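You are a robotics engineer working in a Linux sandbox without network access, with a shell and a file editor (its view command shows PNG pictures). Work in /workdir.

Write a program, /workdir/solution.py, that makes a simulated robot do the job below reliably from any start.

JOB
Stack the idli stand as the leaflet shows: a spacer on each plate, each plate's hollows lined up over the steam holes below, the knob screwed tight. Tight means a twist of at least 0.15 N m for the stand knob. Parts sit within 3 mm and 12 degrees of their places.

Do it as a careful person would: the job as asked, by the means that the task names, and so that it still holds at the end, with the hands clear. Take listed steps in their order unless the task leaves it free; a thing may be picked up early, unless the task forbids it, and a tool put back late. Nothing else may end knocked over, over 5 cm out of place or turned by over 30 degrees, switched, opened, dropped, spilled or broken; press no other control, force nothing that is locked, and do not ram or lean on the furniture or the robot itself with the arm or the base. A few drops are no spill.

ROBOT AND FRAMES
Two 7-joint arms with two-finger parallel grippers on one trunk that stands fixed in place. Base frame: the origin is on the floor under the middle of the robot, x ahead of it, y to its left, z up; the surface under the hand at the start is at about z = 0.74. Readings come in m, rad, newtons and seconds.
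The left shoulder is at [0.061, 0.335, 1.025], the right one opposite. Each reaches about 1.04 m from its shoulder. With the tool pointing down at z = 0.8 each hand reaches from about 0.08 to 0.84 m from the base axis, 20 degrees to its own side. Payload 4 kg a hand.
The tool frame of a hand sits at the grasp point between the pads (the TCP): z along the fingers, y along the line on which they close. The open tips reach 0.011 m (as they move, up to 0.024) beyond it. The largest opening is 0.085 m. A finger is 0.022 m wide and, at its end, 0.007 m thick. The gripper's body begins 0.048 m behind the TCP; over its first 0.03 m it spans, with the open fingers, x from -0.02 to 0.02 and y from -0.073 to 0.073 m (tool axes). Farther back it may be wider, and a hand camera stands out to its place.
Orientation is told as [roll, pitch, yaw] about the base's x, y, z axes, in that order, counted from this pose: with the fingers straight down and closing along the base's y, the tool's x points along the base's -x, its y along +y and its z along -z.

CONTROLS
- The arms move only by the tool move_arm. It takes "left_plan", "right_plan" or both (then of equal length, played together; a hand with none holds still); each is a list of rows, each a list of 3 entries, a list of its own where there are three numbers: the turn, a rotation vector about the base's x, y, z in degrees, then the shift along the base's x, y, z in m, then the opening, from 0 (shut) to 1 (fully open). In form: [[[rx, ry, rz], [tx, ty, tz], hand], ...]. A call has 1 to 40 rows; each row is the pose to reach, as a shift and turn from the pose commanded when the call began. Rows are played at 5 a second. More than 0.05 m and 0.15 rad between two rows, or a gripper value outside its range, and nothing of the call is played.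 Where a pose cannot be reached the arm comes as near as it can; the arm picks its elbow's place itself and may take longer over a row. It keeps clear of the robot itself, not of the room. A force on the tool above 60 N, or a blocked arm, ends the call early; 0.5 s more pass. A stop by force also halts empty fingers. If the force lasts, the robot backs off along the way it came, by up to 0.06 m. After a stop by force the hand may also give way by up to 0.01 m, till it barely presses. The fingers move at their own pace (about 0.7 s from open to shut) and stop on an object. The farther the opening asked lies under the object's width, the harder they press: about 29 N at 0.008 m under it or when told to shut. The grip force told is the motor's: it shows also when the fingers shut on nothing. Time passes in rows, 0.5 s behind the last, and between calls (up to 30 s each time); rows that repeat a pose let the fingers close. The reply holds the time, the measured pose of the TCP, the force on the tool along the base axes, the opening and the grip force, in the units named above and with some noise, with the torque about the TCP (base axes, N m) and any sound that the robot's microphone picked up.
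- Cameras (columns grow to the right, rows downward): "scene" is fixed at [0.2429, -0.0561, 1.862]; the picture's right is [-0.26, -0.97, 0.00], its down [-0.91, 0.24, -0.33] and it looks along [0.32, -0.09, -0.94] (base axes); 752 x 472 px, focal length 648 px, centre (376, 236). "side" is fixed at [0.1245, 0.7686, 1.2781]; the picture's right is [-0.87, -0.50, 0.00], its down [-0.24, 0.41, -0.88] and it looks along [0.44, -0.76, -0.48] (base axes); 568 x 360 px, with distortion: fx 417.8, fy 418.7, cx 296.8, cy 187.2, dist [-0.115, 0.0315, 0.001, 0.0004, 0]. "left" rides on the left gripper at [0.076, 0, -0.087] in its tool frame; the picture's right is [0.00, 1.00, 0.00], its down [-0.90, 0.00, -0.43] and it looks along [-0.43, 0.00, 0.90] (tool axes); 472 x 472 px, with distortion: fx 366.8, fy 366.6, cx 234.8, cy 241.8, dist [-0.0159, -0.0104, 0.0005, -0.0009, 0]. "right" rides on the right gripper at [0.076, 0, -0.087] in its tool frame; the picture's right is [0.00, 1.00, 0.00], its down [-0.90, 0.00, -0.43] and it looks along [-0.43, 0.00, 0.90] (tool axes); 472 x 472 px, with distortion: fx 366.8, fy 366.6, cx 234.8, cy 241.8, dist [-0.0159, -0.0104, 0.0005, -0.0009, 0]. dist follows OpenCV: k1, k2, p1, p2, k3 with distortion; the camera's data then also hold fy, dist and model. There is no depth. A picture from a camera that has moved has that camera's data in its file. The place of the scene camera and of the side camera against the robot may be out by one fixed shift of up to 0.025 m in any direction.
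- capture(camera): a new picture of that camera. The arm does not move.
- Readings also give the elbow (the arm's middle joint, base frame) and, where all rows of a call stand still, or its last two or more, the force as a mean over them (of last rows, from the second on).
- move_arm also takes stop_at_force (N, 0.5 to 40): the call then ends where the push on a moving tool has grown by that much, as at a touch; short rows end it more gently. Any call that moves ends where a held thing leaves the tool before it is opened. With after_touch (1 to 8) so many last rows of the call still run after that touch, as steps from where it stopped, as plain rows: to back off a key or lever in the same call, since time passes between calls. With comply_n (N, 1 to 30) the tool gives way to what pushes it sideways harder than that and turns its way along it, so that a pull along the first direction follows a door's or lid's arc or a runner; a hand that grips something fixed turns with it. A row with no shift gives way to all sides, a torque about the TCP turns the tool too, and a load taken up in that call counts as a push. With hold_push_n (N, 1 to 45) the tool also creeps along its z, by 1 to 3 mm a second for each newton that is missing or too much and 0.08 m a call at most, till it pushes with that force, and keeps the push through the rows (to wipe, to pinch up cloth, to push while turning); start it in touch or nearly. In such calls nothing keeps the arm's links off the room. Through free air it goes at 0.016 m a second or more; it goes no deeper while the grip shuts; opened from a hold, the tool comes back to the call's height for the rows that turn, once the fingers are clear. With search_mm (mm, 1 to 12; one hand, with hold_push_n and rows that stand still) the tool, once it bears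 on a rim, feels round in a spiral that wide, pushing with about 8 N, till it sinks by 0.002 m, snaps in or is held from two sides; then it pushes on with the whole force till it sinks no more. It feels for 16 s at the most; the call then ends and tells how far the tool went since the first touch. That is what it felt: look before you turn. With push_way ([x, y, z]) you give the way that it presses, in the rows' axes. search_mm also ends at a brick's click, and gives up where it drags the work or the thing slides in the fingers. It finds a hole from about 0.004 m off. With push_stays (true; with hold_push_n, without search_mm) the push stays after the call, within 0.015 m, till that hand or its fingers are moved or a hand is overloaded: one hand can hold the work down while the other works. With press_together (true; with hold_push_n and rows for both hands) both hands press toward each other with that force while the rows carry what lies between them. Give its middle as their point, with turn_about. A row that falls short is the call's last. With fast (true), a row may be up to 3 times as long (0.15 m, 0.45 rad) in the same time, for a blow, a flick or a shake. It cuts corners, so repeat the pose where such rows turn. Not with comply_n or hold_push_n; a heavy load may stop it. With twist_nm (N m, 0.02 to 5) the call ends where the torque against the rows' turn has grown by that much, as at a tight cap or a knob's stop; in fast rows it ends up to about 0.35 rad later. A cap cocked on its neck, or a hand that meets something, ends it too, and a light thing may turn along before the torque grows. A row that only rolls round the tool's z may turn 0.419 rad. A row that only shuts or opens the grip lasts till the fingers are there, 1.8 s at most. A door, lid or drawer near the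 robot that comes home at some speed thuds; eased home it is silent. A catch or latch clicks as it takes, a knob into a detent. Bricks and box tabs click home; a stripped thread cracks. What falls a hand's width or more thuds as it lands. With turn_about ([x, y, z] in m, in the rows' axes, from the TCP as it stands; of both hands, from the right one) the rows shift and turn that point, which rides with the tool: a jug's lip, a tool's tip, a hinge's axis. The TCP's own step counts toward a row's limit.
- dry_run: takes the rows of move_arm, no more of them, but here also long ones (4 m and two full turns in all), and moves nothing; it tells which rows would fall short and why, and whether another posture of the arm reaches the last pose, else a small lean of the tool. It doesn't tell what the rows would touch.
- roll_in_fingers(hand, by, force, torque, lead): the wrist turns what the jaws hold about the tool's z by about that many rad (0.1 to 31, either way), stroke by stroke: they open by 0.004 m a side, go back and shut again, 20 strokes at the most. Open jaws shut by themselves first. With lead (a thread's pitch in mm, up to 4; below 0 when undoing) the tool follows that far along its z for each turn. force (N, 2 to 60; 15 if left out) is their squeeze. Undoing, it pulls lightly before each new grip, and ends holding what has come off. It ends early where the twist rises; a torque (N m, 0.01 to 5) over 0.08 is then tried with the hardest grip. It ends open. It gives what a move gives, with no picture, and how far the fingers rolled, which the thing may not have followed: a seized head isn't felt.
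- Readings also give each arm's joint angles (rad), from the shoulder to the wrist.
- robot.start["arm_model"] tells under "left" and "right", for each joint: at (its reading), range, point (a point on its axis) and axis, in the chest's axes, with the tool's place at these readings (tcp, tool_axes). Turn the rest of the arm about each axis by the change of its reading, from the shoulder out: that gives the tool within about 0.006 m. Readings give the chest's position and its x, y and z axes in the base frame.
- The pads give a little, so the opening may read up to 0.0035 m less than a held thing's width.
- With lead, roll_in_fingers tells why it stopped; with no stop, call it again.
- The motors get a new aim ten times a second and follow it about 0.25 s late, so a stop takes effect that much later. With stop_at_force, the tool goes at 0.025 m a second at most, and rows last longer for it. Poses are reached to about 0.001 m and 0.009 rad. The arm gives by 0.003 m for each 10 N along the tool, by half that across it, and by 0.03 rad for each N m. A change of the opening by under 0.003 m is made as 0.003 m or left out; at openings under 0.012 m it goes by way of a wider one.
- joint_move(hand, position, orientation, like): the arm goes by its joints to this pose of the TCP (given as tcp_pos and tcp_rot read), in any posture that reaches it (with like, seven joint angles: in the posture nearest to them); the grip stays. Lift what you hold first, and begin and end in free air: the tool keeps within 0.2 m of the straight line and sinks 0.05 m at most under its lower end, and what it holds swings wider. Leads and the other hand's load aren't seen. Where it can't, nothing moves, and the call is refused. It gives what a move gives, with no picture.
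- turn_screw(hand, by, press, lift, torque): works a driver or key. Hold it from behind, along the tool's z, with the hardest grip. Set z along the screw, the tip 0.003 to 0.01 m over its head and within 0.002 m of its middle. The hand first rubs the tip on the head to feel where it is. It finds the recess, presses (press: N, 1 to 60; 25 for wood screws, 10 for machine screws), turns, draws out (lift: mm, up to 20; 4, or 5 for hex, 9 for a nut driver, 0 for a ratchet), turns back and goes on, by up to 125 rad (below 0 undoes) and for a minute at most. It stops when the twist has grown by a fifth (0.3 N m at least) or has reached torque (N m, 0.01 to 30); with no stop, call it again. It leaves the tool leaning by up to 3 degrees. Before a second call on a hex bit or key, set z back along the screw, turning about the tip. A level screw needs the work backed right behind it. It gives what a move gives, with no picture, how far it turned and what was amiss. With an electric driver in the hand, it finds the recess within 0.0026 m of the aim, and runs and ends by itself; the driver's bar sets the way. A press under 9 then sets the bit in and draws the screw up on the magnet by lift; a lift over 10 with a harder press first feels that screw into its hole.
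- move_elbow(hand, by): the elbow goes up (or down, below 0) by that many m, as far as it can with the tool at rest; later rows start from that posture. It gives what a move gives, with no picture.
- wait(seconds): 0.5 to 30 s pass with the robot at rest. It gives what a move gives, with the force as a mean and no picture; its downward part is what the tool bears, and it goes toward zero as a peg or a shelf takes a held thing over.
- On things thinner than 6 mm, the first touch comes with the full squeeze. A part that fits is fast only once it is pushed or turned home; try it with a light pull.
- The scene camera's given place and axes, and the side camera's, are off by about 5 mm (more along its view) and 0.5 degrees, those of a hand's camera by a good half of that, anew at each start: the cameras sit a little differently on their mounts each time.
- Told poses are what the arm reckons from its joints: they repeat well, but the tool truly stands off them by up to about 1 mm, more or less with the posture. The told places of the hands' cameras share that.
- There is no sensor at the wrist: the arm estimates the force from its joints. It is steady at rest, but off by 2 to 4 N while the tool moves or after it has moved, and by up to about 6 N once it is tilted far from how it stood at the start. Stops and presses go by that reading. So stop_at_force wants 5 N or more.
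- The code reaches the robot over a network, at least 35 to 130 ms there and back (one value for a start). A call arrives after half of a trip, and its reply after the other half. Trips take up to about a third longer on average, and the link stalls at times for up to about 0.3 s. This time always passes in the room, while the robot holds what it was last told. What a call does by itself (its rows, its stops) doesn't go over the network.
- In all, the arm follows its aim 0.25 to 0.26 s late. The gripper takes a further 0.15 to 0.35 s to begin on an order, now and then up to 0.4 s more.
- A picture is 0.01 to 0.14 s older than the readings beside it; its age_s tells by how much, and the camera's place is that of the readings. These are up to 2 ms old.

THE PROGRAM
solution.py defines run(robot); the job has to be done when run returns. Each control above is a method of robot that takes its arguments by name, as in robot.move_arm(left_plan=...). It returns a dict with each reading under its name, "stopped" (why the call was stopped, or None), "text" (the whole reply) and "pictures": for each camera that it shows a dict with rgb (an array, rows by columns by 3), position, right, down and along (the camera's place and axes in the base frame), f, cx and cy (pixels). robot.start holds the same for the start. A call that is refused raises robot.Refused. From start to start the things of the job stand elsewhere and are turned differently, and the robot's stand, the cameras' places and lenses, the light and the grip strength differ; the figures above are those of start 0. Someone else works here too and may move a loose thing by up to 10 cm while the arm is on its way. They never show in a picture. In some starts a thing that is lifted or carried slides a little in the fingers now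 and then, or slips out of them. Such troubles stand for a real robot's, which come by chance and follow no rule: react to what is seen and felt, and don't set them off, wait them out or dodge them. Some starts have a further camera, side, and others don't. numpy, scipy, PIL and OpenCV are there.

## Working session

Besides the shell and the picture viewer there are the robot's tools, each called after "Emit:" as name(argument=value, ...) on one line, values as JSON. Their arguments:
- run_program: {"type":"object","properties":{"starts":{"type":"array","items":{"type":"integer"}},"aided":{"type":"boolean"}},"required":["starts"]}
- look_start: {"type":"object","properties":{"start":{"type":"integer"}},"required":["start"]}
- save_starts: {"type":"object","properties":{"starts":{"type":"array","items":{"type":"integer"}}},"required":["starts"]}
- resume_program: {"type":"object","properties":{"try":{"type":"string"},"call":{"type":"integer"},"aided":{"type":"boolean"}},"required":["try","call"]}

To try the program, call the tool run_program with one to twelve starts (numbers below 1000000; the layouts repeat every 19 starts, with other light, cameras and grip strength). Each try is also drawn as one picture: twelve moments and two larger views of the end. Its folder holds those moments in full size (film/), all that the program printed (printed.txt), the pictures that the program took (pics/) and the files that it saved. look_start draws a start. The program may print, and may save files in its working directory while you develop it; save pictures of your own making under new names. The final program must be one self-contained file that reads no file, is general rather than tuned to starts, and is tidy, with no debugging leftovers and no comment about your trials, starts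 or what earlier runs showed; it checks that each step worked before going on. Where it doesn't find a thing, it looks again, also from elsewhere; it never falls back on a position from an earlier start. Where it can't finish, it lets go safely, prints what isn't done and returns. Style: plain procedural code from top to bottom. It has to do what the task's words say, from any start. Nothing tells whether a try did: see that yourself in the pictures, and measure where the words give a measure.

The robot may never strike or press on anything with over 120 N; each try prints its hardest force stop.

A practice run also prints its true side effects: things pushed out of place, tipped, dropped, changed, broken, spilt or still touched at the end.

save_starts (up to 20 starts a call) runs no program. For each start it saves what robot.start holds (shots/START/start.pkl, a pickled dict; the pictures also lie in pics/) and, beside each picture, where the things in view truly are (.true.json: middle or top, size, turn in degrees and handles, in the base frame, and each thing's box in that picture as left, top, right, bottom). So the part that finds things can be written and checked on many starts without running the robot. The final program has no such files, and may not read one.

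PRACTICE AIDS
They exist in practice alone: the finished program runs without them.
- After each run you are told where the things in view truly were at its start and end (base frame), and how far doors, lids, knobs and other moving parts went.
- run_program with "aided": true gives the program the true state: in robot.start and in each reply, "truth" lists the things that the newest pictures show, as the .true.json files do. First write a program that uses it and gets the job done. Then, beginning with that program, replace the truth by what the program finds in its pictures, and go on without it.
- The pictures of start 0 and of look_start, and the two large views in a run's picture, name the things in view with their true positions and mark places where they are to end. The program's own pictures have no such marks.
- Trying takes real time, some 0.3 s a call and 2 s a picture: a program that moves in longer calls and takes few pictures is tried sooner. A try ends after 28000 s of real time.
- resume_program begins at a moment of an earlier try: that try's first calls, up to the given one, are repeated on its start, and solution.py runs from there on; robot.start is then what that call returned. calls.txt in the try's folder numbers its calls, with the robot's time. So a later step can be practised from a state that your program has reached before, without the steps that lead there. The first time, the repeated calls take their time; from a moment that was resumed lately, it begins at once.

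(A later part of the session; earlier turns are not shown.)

```bash
cd /workdir && ls && cat build.py && cat src/a_head.py && cat src/b_motion.py
```

```text
build.py
cal.pkl
geo.py
lg.py
lib0.py
lib1.py
pics
runs
shots
solution.py
src
start0
t_dbg.py
t_fit.py
t_fit2.py
t_holes.py
t_kin.py
t_knob.py
t_plan.py
t_reg.py
t_rest.py
t_see.py
v
import sys,re
s=''.join(open('src/'+f).read() for f in ['a_head.py','dbg.py','b_motion.py','c_seeing.py','d_steps.py','z_dbg.py'])
if 'final' in sys.argv:
    s='\n'.join(l for l in s.split('\n') if not l.endswith('# DEBUG')); s=re.sub(r'\n{4,}','\n\n\n',s)
open('solution.py','w').write(s); compile(s,'solution.py','exec')
"""Stack the idli stand: four plates with a spacer on each, every plate turned 45 degrees
from the one below, and the knob screwed tight on top.

The hands lean while they hold a part, so that the rod passes beside the gripper and the
part can be guided all the way down.  A hand pose is [x, y, z, yaw, lean]: the place of the
fingertips' lowest point in metres, then two angles in degrees.  A spot on the table is the
complex number x + iy.
"""
import itertools

import cv2
import numpy as np
from scipy import ndimage
from scipy.optimize import least_squares
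from scipy.spatial.transform import Rotation

# ---------------------------------------------------------------- the parts (metres)

ORDER = ["plate", "spacer"] * 4 + ["knob"]
RADIUS = {"plate": 0.0925, "spacer": 0.0085, "knob": 0.016, "base": 0.062}
HEIGHT = {"plate": 0.028, "spacer": 0.016, "knob": 0.031}
GRIP_WIDTH = {"plate": 0.018, "spacer": 0.017, "knob": 0.032}
GRIP_DEPTH = {"plate": 0.011, "spacer": 0.013, "knob": 0.022}
BELLY = {"plate": 0.012, "spacer": 0.0, "knob": 0.0}    # how far a part hangs below its bore
DECK = 0.0144           # height of a plate's steam holes over its lowest point
COLLAR = 0.028          # height of the face that the first plate rests on
LEVEL = 0.016           # what a plate or a spacer adds to the stack
ROD_TOP = 0.168
ROD_RADIUS = 0.004
KNOB_LEAD_IN = 0.005    # how far the knob slips over the rod before its thread takes
THREAD_PITCH = 0.00125
RUN_DOWN = 1890         # degrees that the knob turns before it nears the stack
STEAM_HOLES = np.array([radius * np.exp(1j * np.radians(45 + 90 * quarter + aside))
                        for quarter in range(4) for radius, aside in ((0.0621, 0), (0.0766, -6.01), (0.0766, 6.01))])
# Height and radius of the outline that a round thing shows from above.
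OUTLINE = {"spacer": (0.016, 0.0085), "knob": (0.0275, 0.0152), "base": (0.003, 0.062)}

# ---------------------------------------------------------------- the robot

SIDE = {"left": 1, "right": -1}
OTHER = {"left": "right", "right": "left"}
DOWN = np.diag([-1.0, 1.0, -1.0])
POSTURE = [0.0, 0.35, 0.0, 1.6, -0.4, 1.35, -1.2]
CAMERA = np.array([0.076, 0.0, -0.087])
SIGHT = np.array([-0.43, 0.0, 0.903])
FULL_OPENING = 0.085
PLAY = 0.016            # the fingers open this much wider than the part
SQUEEZE = 0.012         # and are told to shut this much narrower
TRAVEL = 0.21           # height of the fingertips at which the hand and its load clear the rod
LEANS = (0, 15, 25, 31, 37)
# Balls (x, y, z, radius in the tool frame) that cover the hand and the wrist, fingers left out.
HAND_BALLS = np.array([
    [0, 0.052, -0.058, 0.022], [0, -0.052, -0.058, 0.022], [0, 0.018, -0.07, 0.026], [0, -0.018, -0.07, 0.026],
    [-0.038, 0, -0.097, 0.021], [0.078, 0, -0.098, 0.024], [0.06, 0.025, -0.152, 0.028], [0.06, -0.025, -0.152, 0.028],
    [0, 0, -0.12, 0.043], [0, 0, -0.18, 0.047], [0, 0, -0.245, 0.05], [0, 0, -0.31, 0.06]])
# The same for one finger, with y counted from its pad.
FINGER_BALLS = np.array([
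    [0.007, 0.004, 0.019, 0.005], [-0.007, 0.004, 0.019, 0.005], [0.005, 0.007, 0.008, 0.008],
    [-0.005, 0.007, 0.008, 0.008], [0, 0.008, -0.006, 0.013], [0, 0.014, -0.026, 0.02]])

reading = {}    # the newest readings
aim = {}        # per hand: the commanded pose, TCP and opening
mount = {}      # per hand: how its camera really sits, as a shift and a turn
world = {}      # what is known of the table and the things on it


class Setback(Exception):
    """A step did not turn out as expected."""


def expect(condition, otherwise):
    if not condition:
        raise Setback(otherwise)


# ---------------------------------------------------------------- moving

def note(reply):
    reading.update({key: value for key, value in reply.items() if key != "pictures"})
    return reply


def frame_of(pose):
    """TCP position and tool axes for a pose or an array of poses."""
    pose = np.asarray(pose, float)
    axes = Rotation.from_euler("yz", np.stack([-pose[..., 4], pose[..., 3]], -1), degrees=True).as_matrix() @ DOWN
    corner = 0.010 * np.clip(pose[..., 4] / 20, -1, 1)
    return pose[..., :3] - axes[..., 0] * corner[..., None] - axes[..., 2] * 0.0235, axes


def tool_frame(hand):
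    axes = Rotation.from_euler("xyz", reading[hand + "_tcp_rot"]).as_matrix() @ DOWN
    return np.array(reading[hand + "_tcp_pos"]), axes


def measured_pose(hand):
    tcp, axes = tool_frame(hand)
    yaw = np.degrees(np.arctan2(-axes[0, 1], axes[1, 1]))
    yaw += 360 * np.round((aim[hand]["pose"][3] - yaw) / 360)
    pose = np.array([0, 0, 0, yaw, np.degrees(np.arctan2(-axes[2, 0], -axes[2, 2]))])
    pose[:3] = tcp - frame_of(pose)[0]
    return pose


def take_aim(hand):
    """Count the following moves from where the hand really is."""
    tcp, axes = tool_frame(hand)
    aim[hand].update(pose=measured_pose(hand), tcp=tcp, axes=axes)


def move(robot, hand, *poses, width=None, pace=0.045, swing=0.135, pressing=False, **options):
    """Go through the poses in straight legs, by pace (m) and swing (rad) a row.  Returns whether
    the last one was reached; a pressing hand is not expected to get there."""
    if width is not None:
        aim[hand]["width"] = width
    opening = float(np.clip(aim[hand]["width"] / FULL_OPENING, 0, 1))
    steps, last = [], aim[hand]["pose"]
    for pose in np.array(poses, float):
        turn = np.radians(np.hypot(*(pose - last)[3:]))
        rows = int(np.ceil(max((np.linalg.norm((pose - last)[:3]) + 0.03 * turn) / pace, turn / swing, 1)))
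        speed = np.ones(rows) if options else np.r_[0.5, np.ones(rows - 1), 0.5]
        if not np.allclose(pose, last):
            steps += list(last + (pose - last) * (np.cumsum(speed) / speed.sum())[:, None])
        last = pose
    for chunk in np.array_split(np.array(steps + [last]), len(steps) // 22 + 1):
        tcps, axes = frame_of(chunk)
        turns = Rotation.from_matrix(axes @ aim[hand]["axes"].T).as_rotvec(degrees=True)
        plan = [[turn.tolist(), shift.tolist(), opening] for turn, shift in zip(turns, tcps - aim[hand]["tcp"])]
        reply = note(robot.move_arm(**{hand + "_plan": plan}, **options))
        tcp, reached = tool_frame(hand)
        askew = Rotation.from_matrix(reached @ axes[-1].T)
        if reply["stopped"] or not pressing and (np.linalg.norm(tcp - tcps[-1]) > 0.006 or askew.magnitude() > 0.035):
            debug("move fell short", hand, np.round(chunk[-1], 3), np.round(tcp - tcps[-1], 4), extra_lines(reply)) if "changed by as much" not in reply["text"] else 0  # DEBUG
            take_aim(hand)
            expect("left the tool" not in reply["text"], f"a part slipped out of the {hand} hand")
            return False
        share = 0 if pressing or options else 0.25
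        aim[hand].update(pose=chunk[-1], tcp=tcps[-1] + share * (tcp - tcps[-1]),
                         axes=Rotation.from_rotvec(share * askew.as_rotvec()).as_matrix() @ axes[-1])
    return True


def go(robot, hand, *poses, **options):
    expect(move(robot, hand, *poses, **options), f"the {hand} hand was stopped on its way")


def set_fingers(robot, hand, width):
    aim[hand]["width"] = width
    row = [[0, 0, 0], [0, 0, 0], float(width / FULL_OPENING)]
    note(robot.move_arm(**{hand + "_plan": [row] * 3}))


def shifted(pose, by=0j, dz=0.0, turn=0.0):
    return np.asarray(pose, float) + [by.real, by.imag, dz, turn, 0]


def heading(yaw):
    return np.exp(1j * np.radians(yaw))


def aloft(pose):
    """The pose raised to where the hand and what it holds clear the rod."""
    pose = np.array(pose, float)
    pose[..., 2] = np.maximum(pose[..., 2], world["table"] + TRAVEL)
    return pose


def transit(start, goal):
    """Legs that lead an empty hand over all things to the goal, upright for a long turn."""
    start, goal = np.broadcast_arrays(start, goal)
    legs = np.stack([aloft(start) + (aloft(goal) - aloft(start)) * share for share in (0, 0.2, 0.8, 1)] + [goal], -2)
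    legs[..., 1:3, 4] *= np.clip(1.5 - np.abs(goal - start)[..., 3:4] / 120, 0, 1)
    return legs


def travel(robot, hand, goal, width=FULL_OPENING):
    legs = transit(aim[hand]["pose"], goal)
    go(robot, hand, *legs[[0, 3, 4] if abs(legs[0, 3] - legs[3, 3]) <= 60 else slice(None)], width=width)


def go_home(robot, hand):
    """Bring the empty hand high to its own side, with the arm in its usual posture."""
    home = np.array([0.46, SIDE[hand] * 0.38, world["table"] + 0.34, SIDE[hand] * 270, 0])
    start = aloft(aim[hand]["pose"])
    move(robot, hand, start)
    move(robot, hand, [np.clip(start[0], 0.42, 0.55), start[1], home[2] - 0.03, start[3], 0])
    tcp, axes = frame_of(home)
    angles = Rotation.from_matrix(axes @ DOWN).as_euler("xyz")
    note(robot.joint_move(hand=hand, position=tcp.tolist(), orientation=angles.tolist(), like=POSTURE))
    aim[hand]["pose"] = home
    take_aim(hand)


# ---------------------------------------------------------------- planning

def arm_chain(hand, joints):
    """Joint points, joint axes, TCP and tool axes for an array of postures."""
    model = reading["arm_model"][hand]
    turn = np.tile(np.array(reading["chest axes"]).T, (len(joints), 1, 1))
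    origin = np.tile(reading["chest position"], (len(joints), 1))
    points, axes = [], []
    for k in range(7):
        points.append(turn @ model["point"][k] + origin)
        axes.append(turn @ model["axis"][k])
        step = Rotation.from_rotvec(axes[k] * (joints[:, k] - model["at"][k])[:, None]).as_matrix()
        turn = step @ turn
        origin = np.einsum("nij,nj->ni", step, origin - points[k]) + points[k]
    return np.stack(points, 1), np.stack(axes, 1), turn @ model["tcp"] + origin, turn @ np.array(model["tool_axes"]).T


def hand_balls(poses, width):
    """Middles (n, m, 3) and radii (m) of the balls that cover the hand at each pose."""
    finger = FINGER_BALLS + [0, width / 2, 0, 0]
    balls = np.vstack([HAND_BALLS, finger, finger * [1, -1, 1, 1]])
    tcp, axes = frame_of(poses)
    return tcp[:, None] + balls[:, :3] @ axes.transpose(0, 2, 1), balls[:, 3]


def room_gap(middles, radii):
    """Least distance of each set of balls from the leaflet's slope and from the table's ends."""
    height = middles[..., 2] - world["table"]
    slope = np.maximum(0.88 * (world["leaflet"] + 0.5 * height - middles[..., 0]), height - 0.27)
    ends = np.minimum(middles[..., 1] - world["ends"][0], world["ends"][1] - middles[..., 1]) + 0.09
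    return (np.minimum(slope, ends) - radii).min(-1)


def stack_height():
    """Height over the table of the face that the next part is to rest on."""
    return COLLAR + LEVEL * world["stacked"]


def top_deck(stacked):
    """Height of the uppermost plate's steam holes when that many parts are on the stand."""
    return COLLAR - BELLY["plate"] + DECK + 2 * LEVEL * min((stacked - 1) // 2, 3)


def posts(without, stacked):
    """Everything on the table as upright cylinders: spot, radius, height."""
    rows = [(world["stand"], ROD_RADIUS, ROD_TOP), (world["stand"], RADIUS["base"], 0.012)]
    if stacked:
        rows.append((world["stand"], RADIUS["plate"], top_deck(stacked) + 0.007))
    for thing in world["things"]:
        if thing is not without and thing["kind"] == "plate":
            rows += [(thing["at"], RADIUS["plate"], DECK + 0.007), (thing["at"], 0.009, HEIGHT["plate"])]
        elif thing is not without:
            rows.append((thing["at"], RADIUS[thing["kind"]] + 0.001, HEIGHT[thing["kind"]]))
    return rows


def clearance(poses, width, without=None, stacked=None):
    """Least distance between the things around and the hand, as it comes down to each pose."""
    middles, radii = hand_balls(np.concatenate([shifted(poses, dz=dz) for dz in (0, 0.02, 0.04, 0.07, 0.1, 0.14)]), width)
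    gap = room_gap(middles, radii)
    for spot, radius, height in posts(without, world["stacked"] if stacked is None else stacked):
        beside = np.maximum(np.abs(middles[..., 0] + 1j * middles[..., 1] - spot) - radius, 0)
        above = np.maximum(middles[..., 2] - world["table"] - height, 0)
        gap = np.minimum(gap, (np.hypot(beside, above) - radii).min(-1))
    return gap.reshape(-1, len(poses)).min(0)


def route_costs(hand, goals, *further):
    """Follow a model of the arm to each goal and on through the further poses.  Smooth routes
    well inside the joints' ranges cost little; those that the arm cannot follow cost infinity."""
    low, high = np.array(reading["arm_model"][hand]["range"]).T
    joints = np.tile(reading[hand + "_joint angles"], (len(goals), 1))
    other_tcp, other_axes = tool_frame(OTHER[hand])
    other = other_tcp + np.outer([0, -0.1, -0.2, -0.3], other_axes[:, 2])
    last = np.tile(aim[hand]["pose"], (len(goals), 1))
    cost, strain = np.zeros(len(goals)), np.zeros(len(goals))
    for leg in [*transit(last, goals).transpose(1, 0, 2), *further]:
        parts = int(np.ceil(max(np.linalg.norm((leg - last)[:, :3], axis=1).max() / 0.04,
                                np.abs(leg - last)[:, 3:].max() / 10, 1)))
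        for share in np.r_[np.arange(1, parts + 1) / parts, 1]:
            poses = last + (leg - last) * share
            goal, goal_axes = frame_of(poses)
            points, axes, tcp, tool = arm_chain(hand, joints)
            error = np.c_[goal - tcp, Rotation.from_matrix(goal_axes @ tool.transpose(0, 2, 1)).as_rotvec()]
            jacobian = np.concatenate([np.cross(axes, tcp[:, None] - points), axes], 2)
            normal = jacobian.transpose(0, 2, 1) @ jacobian + 1e-4 * np.eye(6)
            change = (jacobian @ np.linalg.solve(normal, error[..., None]))[..., 0]
            joints = joints + change
            cost += 0.03 * np.abs(change).sum(1)
            middles, radii = hand_balls(poses, 0.03)
            apart = np.linalg.norm(middles[:, :len(HAND_BALLS), None] - other, axis=-1).min((1, 2))
            slack = np.minimum.reduce([
                (np.minimum(joints - low, high - joints) / [0.5, 0.5, 0.5, 0.25, 0.5, 0.3, 0.5]).min(1) - 0.1,
                (joints[:, 3] - 0.35) / 0.5,
                (np.abs(joints[:, 5]) - 0.2) / 0.4,
                (points[:, 3, 2] - world["table"] - 0.3) / 0.2,
                room_gap(points[:, 3:4], 0.06) / 0.05,
                room_gap(middles, radii) / 0.02,
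                (np.hypot(middles[..., 0], middles[..., 1]) - radii - 0.1).min(1) / 0.05,
                (apart - 0.14) / 0.06])
            strain = np.maximum(strain, 1 - slack)
        last = leg
    return np.where(strain < 1, cost + 3 * strain ** 2, np.inf)


def yaws_of(hand, step=15):
    return SIDE[hand] * np.arange(-45, 346, step)


def sight_poses(hand, spot, height, distances, leans):
    """Poses from which the hand's camera looks at a point."""
    poses = np.array([[0, 0, 0, yaw, lean] for yaw in yaws_of(hand) for lean in leans], float)
    tcp, axes = frame_of(poses)
    target = [spot.real, spot.imag, world["table"] + height]
    return np.concatenate([np.c_[target - axes @ (SIGHT * distance + CAMERA) - tcp, poses[:, 3:]] for distance in distances])


def travel_to_best(robot, hand, poses, dislike=0.0):
    costs = route_costs(hand, poses) + dislike + np.where(clearance(poses, FULL_OPENING) > 0.02, 0, np.inf)
    expect(np.isfinite(costs.min()), f"the {hand} hand finds no place to look from")
    travel(robot, hand, poses[costs.argmin()])


def rest(robot, hand):
    """Take the hand off to its own side, with the stand in view of its camera."""
    poses = sight_poses(hand, world["stand"], 0.05, (0.5, 0.56), (20, 27, 34))
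    poses = poses[(SIDE[hand] * (poses[:, 1] - world["stand"].imag) > 0.25) & (poses[:, 2] > world["table"] + TRAVEL)]
    travel_to_best(robot, hand, poses, poses[:, 4] / 100)


def grip_poses(kind, spot, foot, yaws, lean):
    """Poses that hold a part whose lowest point is at that height over the table."""
    height = world["table"] + foot + HEIGHT[kind] - GRIP_DEPTH[kind]
    return np.array([[spot.real, spot.imag, height, yaw, lean] for yaw in yaws])


def ways_to_pick(hand, things, leans, stacked=None):
    """The free and reachable grips on the things, easiest first: (thing, pose, cost of its tightness)."""
    ways = []
    for thing, lean in itertools.product(things, leans):
        poses = grip_poses(thing["kind"], thing["at"], 0, yaws_of(hand), lean)
        gaps = clearance(poses, GRIP_WIDTH[thing["kind"]] + PLAY, thing, stacked)
        dislike = 1.5 * np.clip(1 - gaps / 0.02, 0, 1) + 2 * abs(thing["at"] - world["stand"]) + lean / 200
        ways += [(thing, pose, cost) for pose, gap, cost in zip(poses, gaps, dislike) if gap > 0.004]
    if not ways:
        return []
    costs = route_costs(hand, np.array([way[1] for way in ways])) + [way[2] for way in ways]
    return [ways[k] for k in np.argsort(costs)[:60] if np.isfinite(costs[k])]


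def plan_carry(things, goal, foot, leans=LEANS, wanted_yaw=None):
    """The easiest way to take one of the things to the goal: (hand, thing, pick pose, place pose), or None."""
    kind = things[0]["kind"]
    width = GRIP_WIDTH[kind] + PLAY
    leans = [lean for lean in leans
             if clearance(grip_poses(kind, goal, foot, yaws_of("left"), lean), width, things[0]).max() > 0.005]
    best, best_cost = None, np.inf
    for hand in SIDE:
        options = []
        for thing, pick, cost in ways_to_pick(hand, things, leans):
            turns = np.arange(-90, 91, 30) if wanted_yaw is None else (wanted_yaw - thing["yaw"]) % 90 + np.arange(-180, 91, 90)
            places = grip_poses(kind, goal, foot, pick[3] + turns, pick[4])
            options += [(thing, pick, place, cost) for place in places[clearance(places, width, thing) > 0.005]]
        if options:
            picks, places, dislike = (np.array([option[k] for option in options]) for k in (1, 2, 3))
            costs = route_costs(hand, picks, aloft(picks), aloft(places), places) + dislike
            if costs.min() < best_cost:
                best, best_cost = (hand, *options[costs.argmin()][:3]), costs.min()
    debug("plan", kind, round(best_cost, 2), best and (best[0], best[2], best[3]))  # DEBUG
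    return best
```

```bash
cd /workdir && cat src/c_seeing.py
```

```text
# ---------------------------------------------------------------- seeing

def look(robot, hand):
    picture = note(robot.capture(camera=hand))["pictures"][hand]
    record(hand, picture)  # DEBUG
    return view_of(hand, picture)


def view_of(hand, picture):
    axes = Rotation.from_matrix(np.array([picture["right"], picture["down"], picture["along"]]).T).as_matrix()
    return {"hand": hand, "rgb": cv2.GaussianBlur(picture["rgb"].astype(np.float32), (0, 0), 0.6),
            "position": np.array(picture["position"]), "axes": axes, "dist": picture.get("dist", np.zeros(5)),
            "focal": np.array([picture["f"], picture.get("fy", picture["f"])]),
            "centre": np.array([picture["cx"], picture["cy"]])}


def project(view, points, seat=None):
    """The pixels at which points of the base frame show."""
    seat = mount[view["hand"]] if seat is None else seat
    local = ((points - view["position"]) @ view["axes"] - seat[:3]) @ Rotation.from_rotvec(seat[3:]).as_matrix()
    x, y = np.moveaxis(np.clip(local[..., :2] / np.maximum(local[..., 2:], 1e-3), -1, 1), -1, 0)
    k1, k2, p1, p2, k3 = view["dist"]
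    rr = x * x + y * y
    radial = 1 + rr * (k1 + rr * (k2 + rr * k3))
    bent = [x * radial + 2 * p1 * x * y + p2 * (rr + 2 * x * x), y * radial + 2 * p2 * x * y + p1 * (rr + 2 * y * y)]
    return np.stack(bent, -1) * view["focal"] + view["centre"]


def level_points(spots, height):
    """Points at a height over the table, for spots written as x + iy."""
    return np.stack([spots.real, spots.imag, np.full(spots.shape, world["table"] + height)], -1)


def colours(view, spots, height):
    """The picture's colours at a table of spots; black outside the picture."""
    pixels = project(view, level_points(spots, height)).astype(np.float32)
    return cv2.remap(view["rgb"], pixels, None, cv2.INTER_LINEAR)


def square(middle, reach, step):
    line = np.arange(-round(reach / step), round(reach / step) + 1) * step
    return middle + line[None] + 1j * line[:, None]


def below(view):
    """The spot of the table about which the camera sees most."""
    ahead = view["axes"] @ [0, -0.3, 1]
    return complex(*(view["position"] + ahead * (view["position"][2] - world["table"]) / -ahead[2])[:2])


def slant(view, spots):
    """How obliquely the camera sees these spots: the tangent of the angle from the vertical."""
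    return np.abs(spots - complex(*view["position"][:2])) / (view["position"][2] - world["table"])


def chroma(rgb):
    return (rgb + 2) / (rgb + 2).sum(-1, keepdims=True) - 1 / 3


def tint(rgb):
    """About 1 where the colour is the table's, lit or shaded, and about 0 where it is grey."""
    return chroma(rgb) @ world["colour"] / (world["colour"] @ world["colour"])


def disc(radius):
    return (np.abs(square(0, np.ceil(radius), 1)) <= radius).astype(np.uint8)


def peaks(score, least, apart):
    """Indices of the local maxima, best first."""
    rows, columns = np.nonzero((score == ndimage.maximum_filter(score, apart)) & (score > least))
    order = np.argsort(-score[rows, columns])[:12]
    return list(zip(rows[order], columns[order]))


def hole_shade(green, step):
    """How much darker each spot is than what lies a steam hole's width around it."""
    around = cv2.morphologyEx(green, cv2.MORPH_CLOSE, disc(0.0062 / step))
    return (around - green) / (around + 15)


def fit_holes(view, at, yaw, height):
    """Match a plate's steam holes near a guess.  Returns the plate as seen, or None."""
    spots = square(at, 0.092, 0.0005)
    shade = hole_shade(colours(view, spots, height)[..., 1], 0.0005)
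    guesses = at + STEAM_HOLES * np.exp(1j * np.radians(yaw))
    found = {}
    for index, guess in enumerate(guesses):
        row, column = np.unravel_index(np.abs(spots - guess).argmin(), spots.shape)
        window = np.s_[row - 16:row + 17, column - 16:column + 17]
        depth = np.median(shade[window][13:20, 13:20])
        labels = ndimage.label(shade[window] > 0.55 * depth)[0]
        inside = labels == labels[16, 16]
        if depth < 0.2 or not labels[16, 16]:
            continue
        weights = np.clip(shade[window] / depth / 0.6 - 0.4, 0, 1) * ndimage.binary_dilation(inside, iterations=2)
        middle = np.average(spots[window], weights=weights)
        widths = 4 * np.sqrt(np.linalg.eigvalsh(np.cov(spots[window][inside].real, spots[window][inside].imag, bias=True)) + 1e-12)
        if widths[0] > 0.0058 and widths[1] < 0.0095:
            found[index] = middle
    while len(found) >= 5:
        model, seen = STEAM_HOLES[list(found)], np.array(list(found.values()))
        factor, middle = np.polyfit(model, seen, 1)
        misses = np.abs(middle + factor * model - seen)
        if misses.max() < 0.0007:
            range_ = view["position"][2] - world["table"] - height
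            return {"kind": "plate", "at": np.mean(seen - model * factor / abs(factor)), "yaw": np.angle(factor, deg=True),
                    "rise": range_ * (1 - 1 / abs(factor)), "holes": model, "pixels": project(view, level_points(seen, height))}
        del found[list(found)[misses.argmax()]]
    return None


def find_plates(view, height, near=None, reach=0.4):
    """The plates whose decks lie at that height, found by their pattern of steam holes."""
    step, border = 0.002, 40
    spots = square(below(view) if near is None else near, reach + border * step, step)
    shade = np.minimum(hole_shade(colours(view, spots, height)[..., 1], step), 0.4)
    shade = np.maximum(1.6 * (cv2.GaussianBlur(shade, (0, 0), 1) - cv2.GaussianBlur(shade, (0, 0), 2.5)), 0)
    size = len(spots) - 2 * border
    yaws = np.arange(0, 90, 2.5)
    scores = np.zeros((len(yaws), size, size), np.float32)
    for score, yaw in zip(scores, yaws):
        for hole in STEAM_HOLES * np.exp(1j * np.radians(yaw)) / step + border * (1 + 1j):
            row, column = round(hole.imag), round(hole.real)
            score += shade[row:row + size, column:column + size]
    scores -= np.median(scores, 0)
    plates = []
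    for row, column in peaks(scores.max(0), 1.0, 41):
        plate = fit_holes(view, spots[row + border, column + border], yaws[scores[:, row, column].argmax()], height)
        plate = plate and fit_holes(view, plate["at"], plate["yaw"], height)
        if plate and abs(plate["rise"]) < 0.009 and all(abs(plate["at"] - other["at"]) > 0.1 for other in plates):
            plates.append(plate)
    return plates


def standing_out(rgb, kind):
    """Grows from the table's look toward the thing's: steel is lighter, the knob is greyer."""
    return 1 - np.clip(tint(rgb), 0, 1) if kind == "knob" else np.log(rgb[..., 1] + 30)


def fit_rim(view, at, kind):
    """Fit a circle to a round thing's outline.  Returns its middle, or None."""
    height, radius = OUTLINE[kind]
    rays = np.exp(2j * np.pi * np.arange(72) / 72)
    terms = np.c_[rays.real, rays.imag, np.ones(len(rays))]
    for reach in (0.0035, 0.0025, 0.0025):
        radii = radius + np.linspace(-reach, reach, 41)
        values = standing_out(colours(view, at + rays[:, None] * radii, height), kind)
        falls = np.maximum(-ndimage.gaussian_filter1d(values, 2, order=1, mode="nearest"), 0) ** 4 + 1e-14
        edges = (falls * radii).sum(1) / falls.sum(1)
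        fit = least_squares(lambda x: terms @ x - edges, [0, 0, radius], loss="cauchy", f_scale=0.0003)
        at += complex(*fit.x[:2])
    sharp = values[:, :12].max(1) - values[:, -6:].mean(1) > 0.15
    debug("rim", kind, np.round([at.real, at.imag, fit.x[2], np.mean(sharp), np.median(np.abs(fit.fun))], 4)) if VERBOSE else 0  # DEBUG
    whole = np.mean(sharp & (np.abs(fit.fun) < 0.001)) > 0.7
    return at if whole and abs(fit.x[2] - radius) < 0.0012 + 0.015 * radius else None


def find_round(view, kind, near=None, reach=0.4):
    """The spacers, knobs or bare bases that stand on the table."""
    height, radius = OUTLINE[kind]
    step = 0.002 if kind == "base" else 0.001
    spots = square(below(view) if near is None else near, reach + radius + 0.012, step)
    rgb = colours(view, spots, height)

    def band(values, inner, outer):
        kernel = disc(outer / step).astype(np.float32)
        kernel *= np.abs(square(0, len(kernel) // 2, 1)) >= inner / step
        return cv2.filter2D(values.astype(np.float32), -1, kernel / kernel.sum())

    inside = (0.005 if kind == "spacer" else 0, radius - 0.0005)
    outside = (radius + 0.002, radius + 0.006)
    values, table = standing_out(rgb, kind), np.clip(tint(rgb) / 0.7, 0, 1)
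    contrast = band(values, *inside) - band(values, *outside)
    if kind == "spacer":
        contrast = np.minimum(contrast, band(values, *inside) - band(values, 0, 0.003))
    score = contrast + band(table, *outside) - band(table, *inside)
    score *= (contrast > 0.12) & (band(table, *outside) > 0.7) & (band(rgb[..., 0] > 0, *outside) > 0.99)
    score *= slant(view, spots) < (1.9 if kind == "spacer" else 1.2)
    middles = [fit_rim(view, spots[peak], kind) for peak in peaks(score, 0.6, round(2 * radius / step))]
    return [{"kind": kind, "at": at, "yaw": 0.0} for at in middles if at is not None]


def calibrate(hand, sightings):
    """Find how the camera sits on the hand from (view, plate) pairs of one plate.
    Returns the table's height as this hand measures it."""
    first = sightings[0][1]

    def misses(x):
        rows = [x[:6] / [0.004, 0.004, 0.004, 0.008, 0.008, 0.008] * 0.3]
        for view, plate in sightings:
            quarters = np.round((plate["yaw"] - first["yaw"]) / 90)
            holes = complex(*x[6:8]) + plate["holes"] * np.exp(1j * (x[8] + quarters * np.pi / 2))
            rows.append((project(view, level_points(holes, DECK + x[9]), x[:6]) - plate["pixels"]).ravel())
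        return np.concatenate(rows)

    guess = np.r_[mount[hand], first["at"].real, first["at"].imag, np.radians(first["yaw"]), 0]
    fit = least_squares(misses, guess, loss="soft_l1", f_scale=0.5, x_scale="jac")
    debug("calibrated", hand, fit.x[:3] * 1000, np.degrees(fit.x[3:6]), fit.x[6:], np.percentile(np.abs(fit.fun), [50, 90]))  # DEBUG
    expect(np.percentile(np.abs(fit.fun), 90) < 1.0, "the views of a plate disagree")
    mount[hand] = fit.x[:6]
    return world["table"] + fit.x[9]
```

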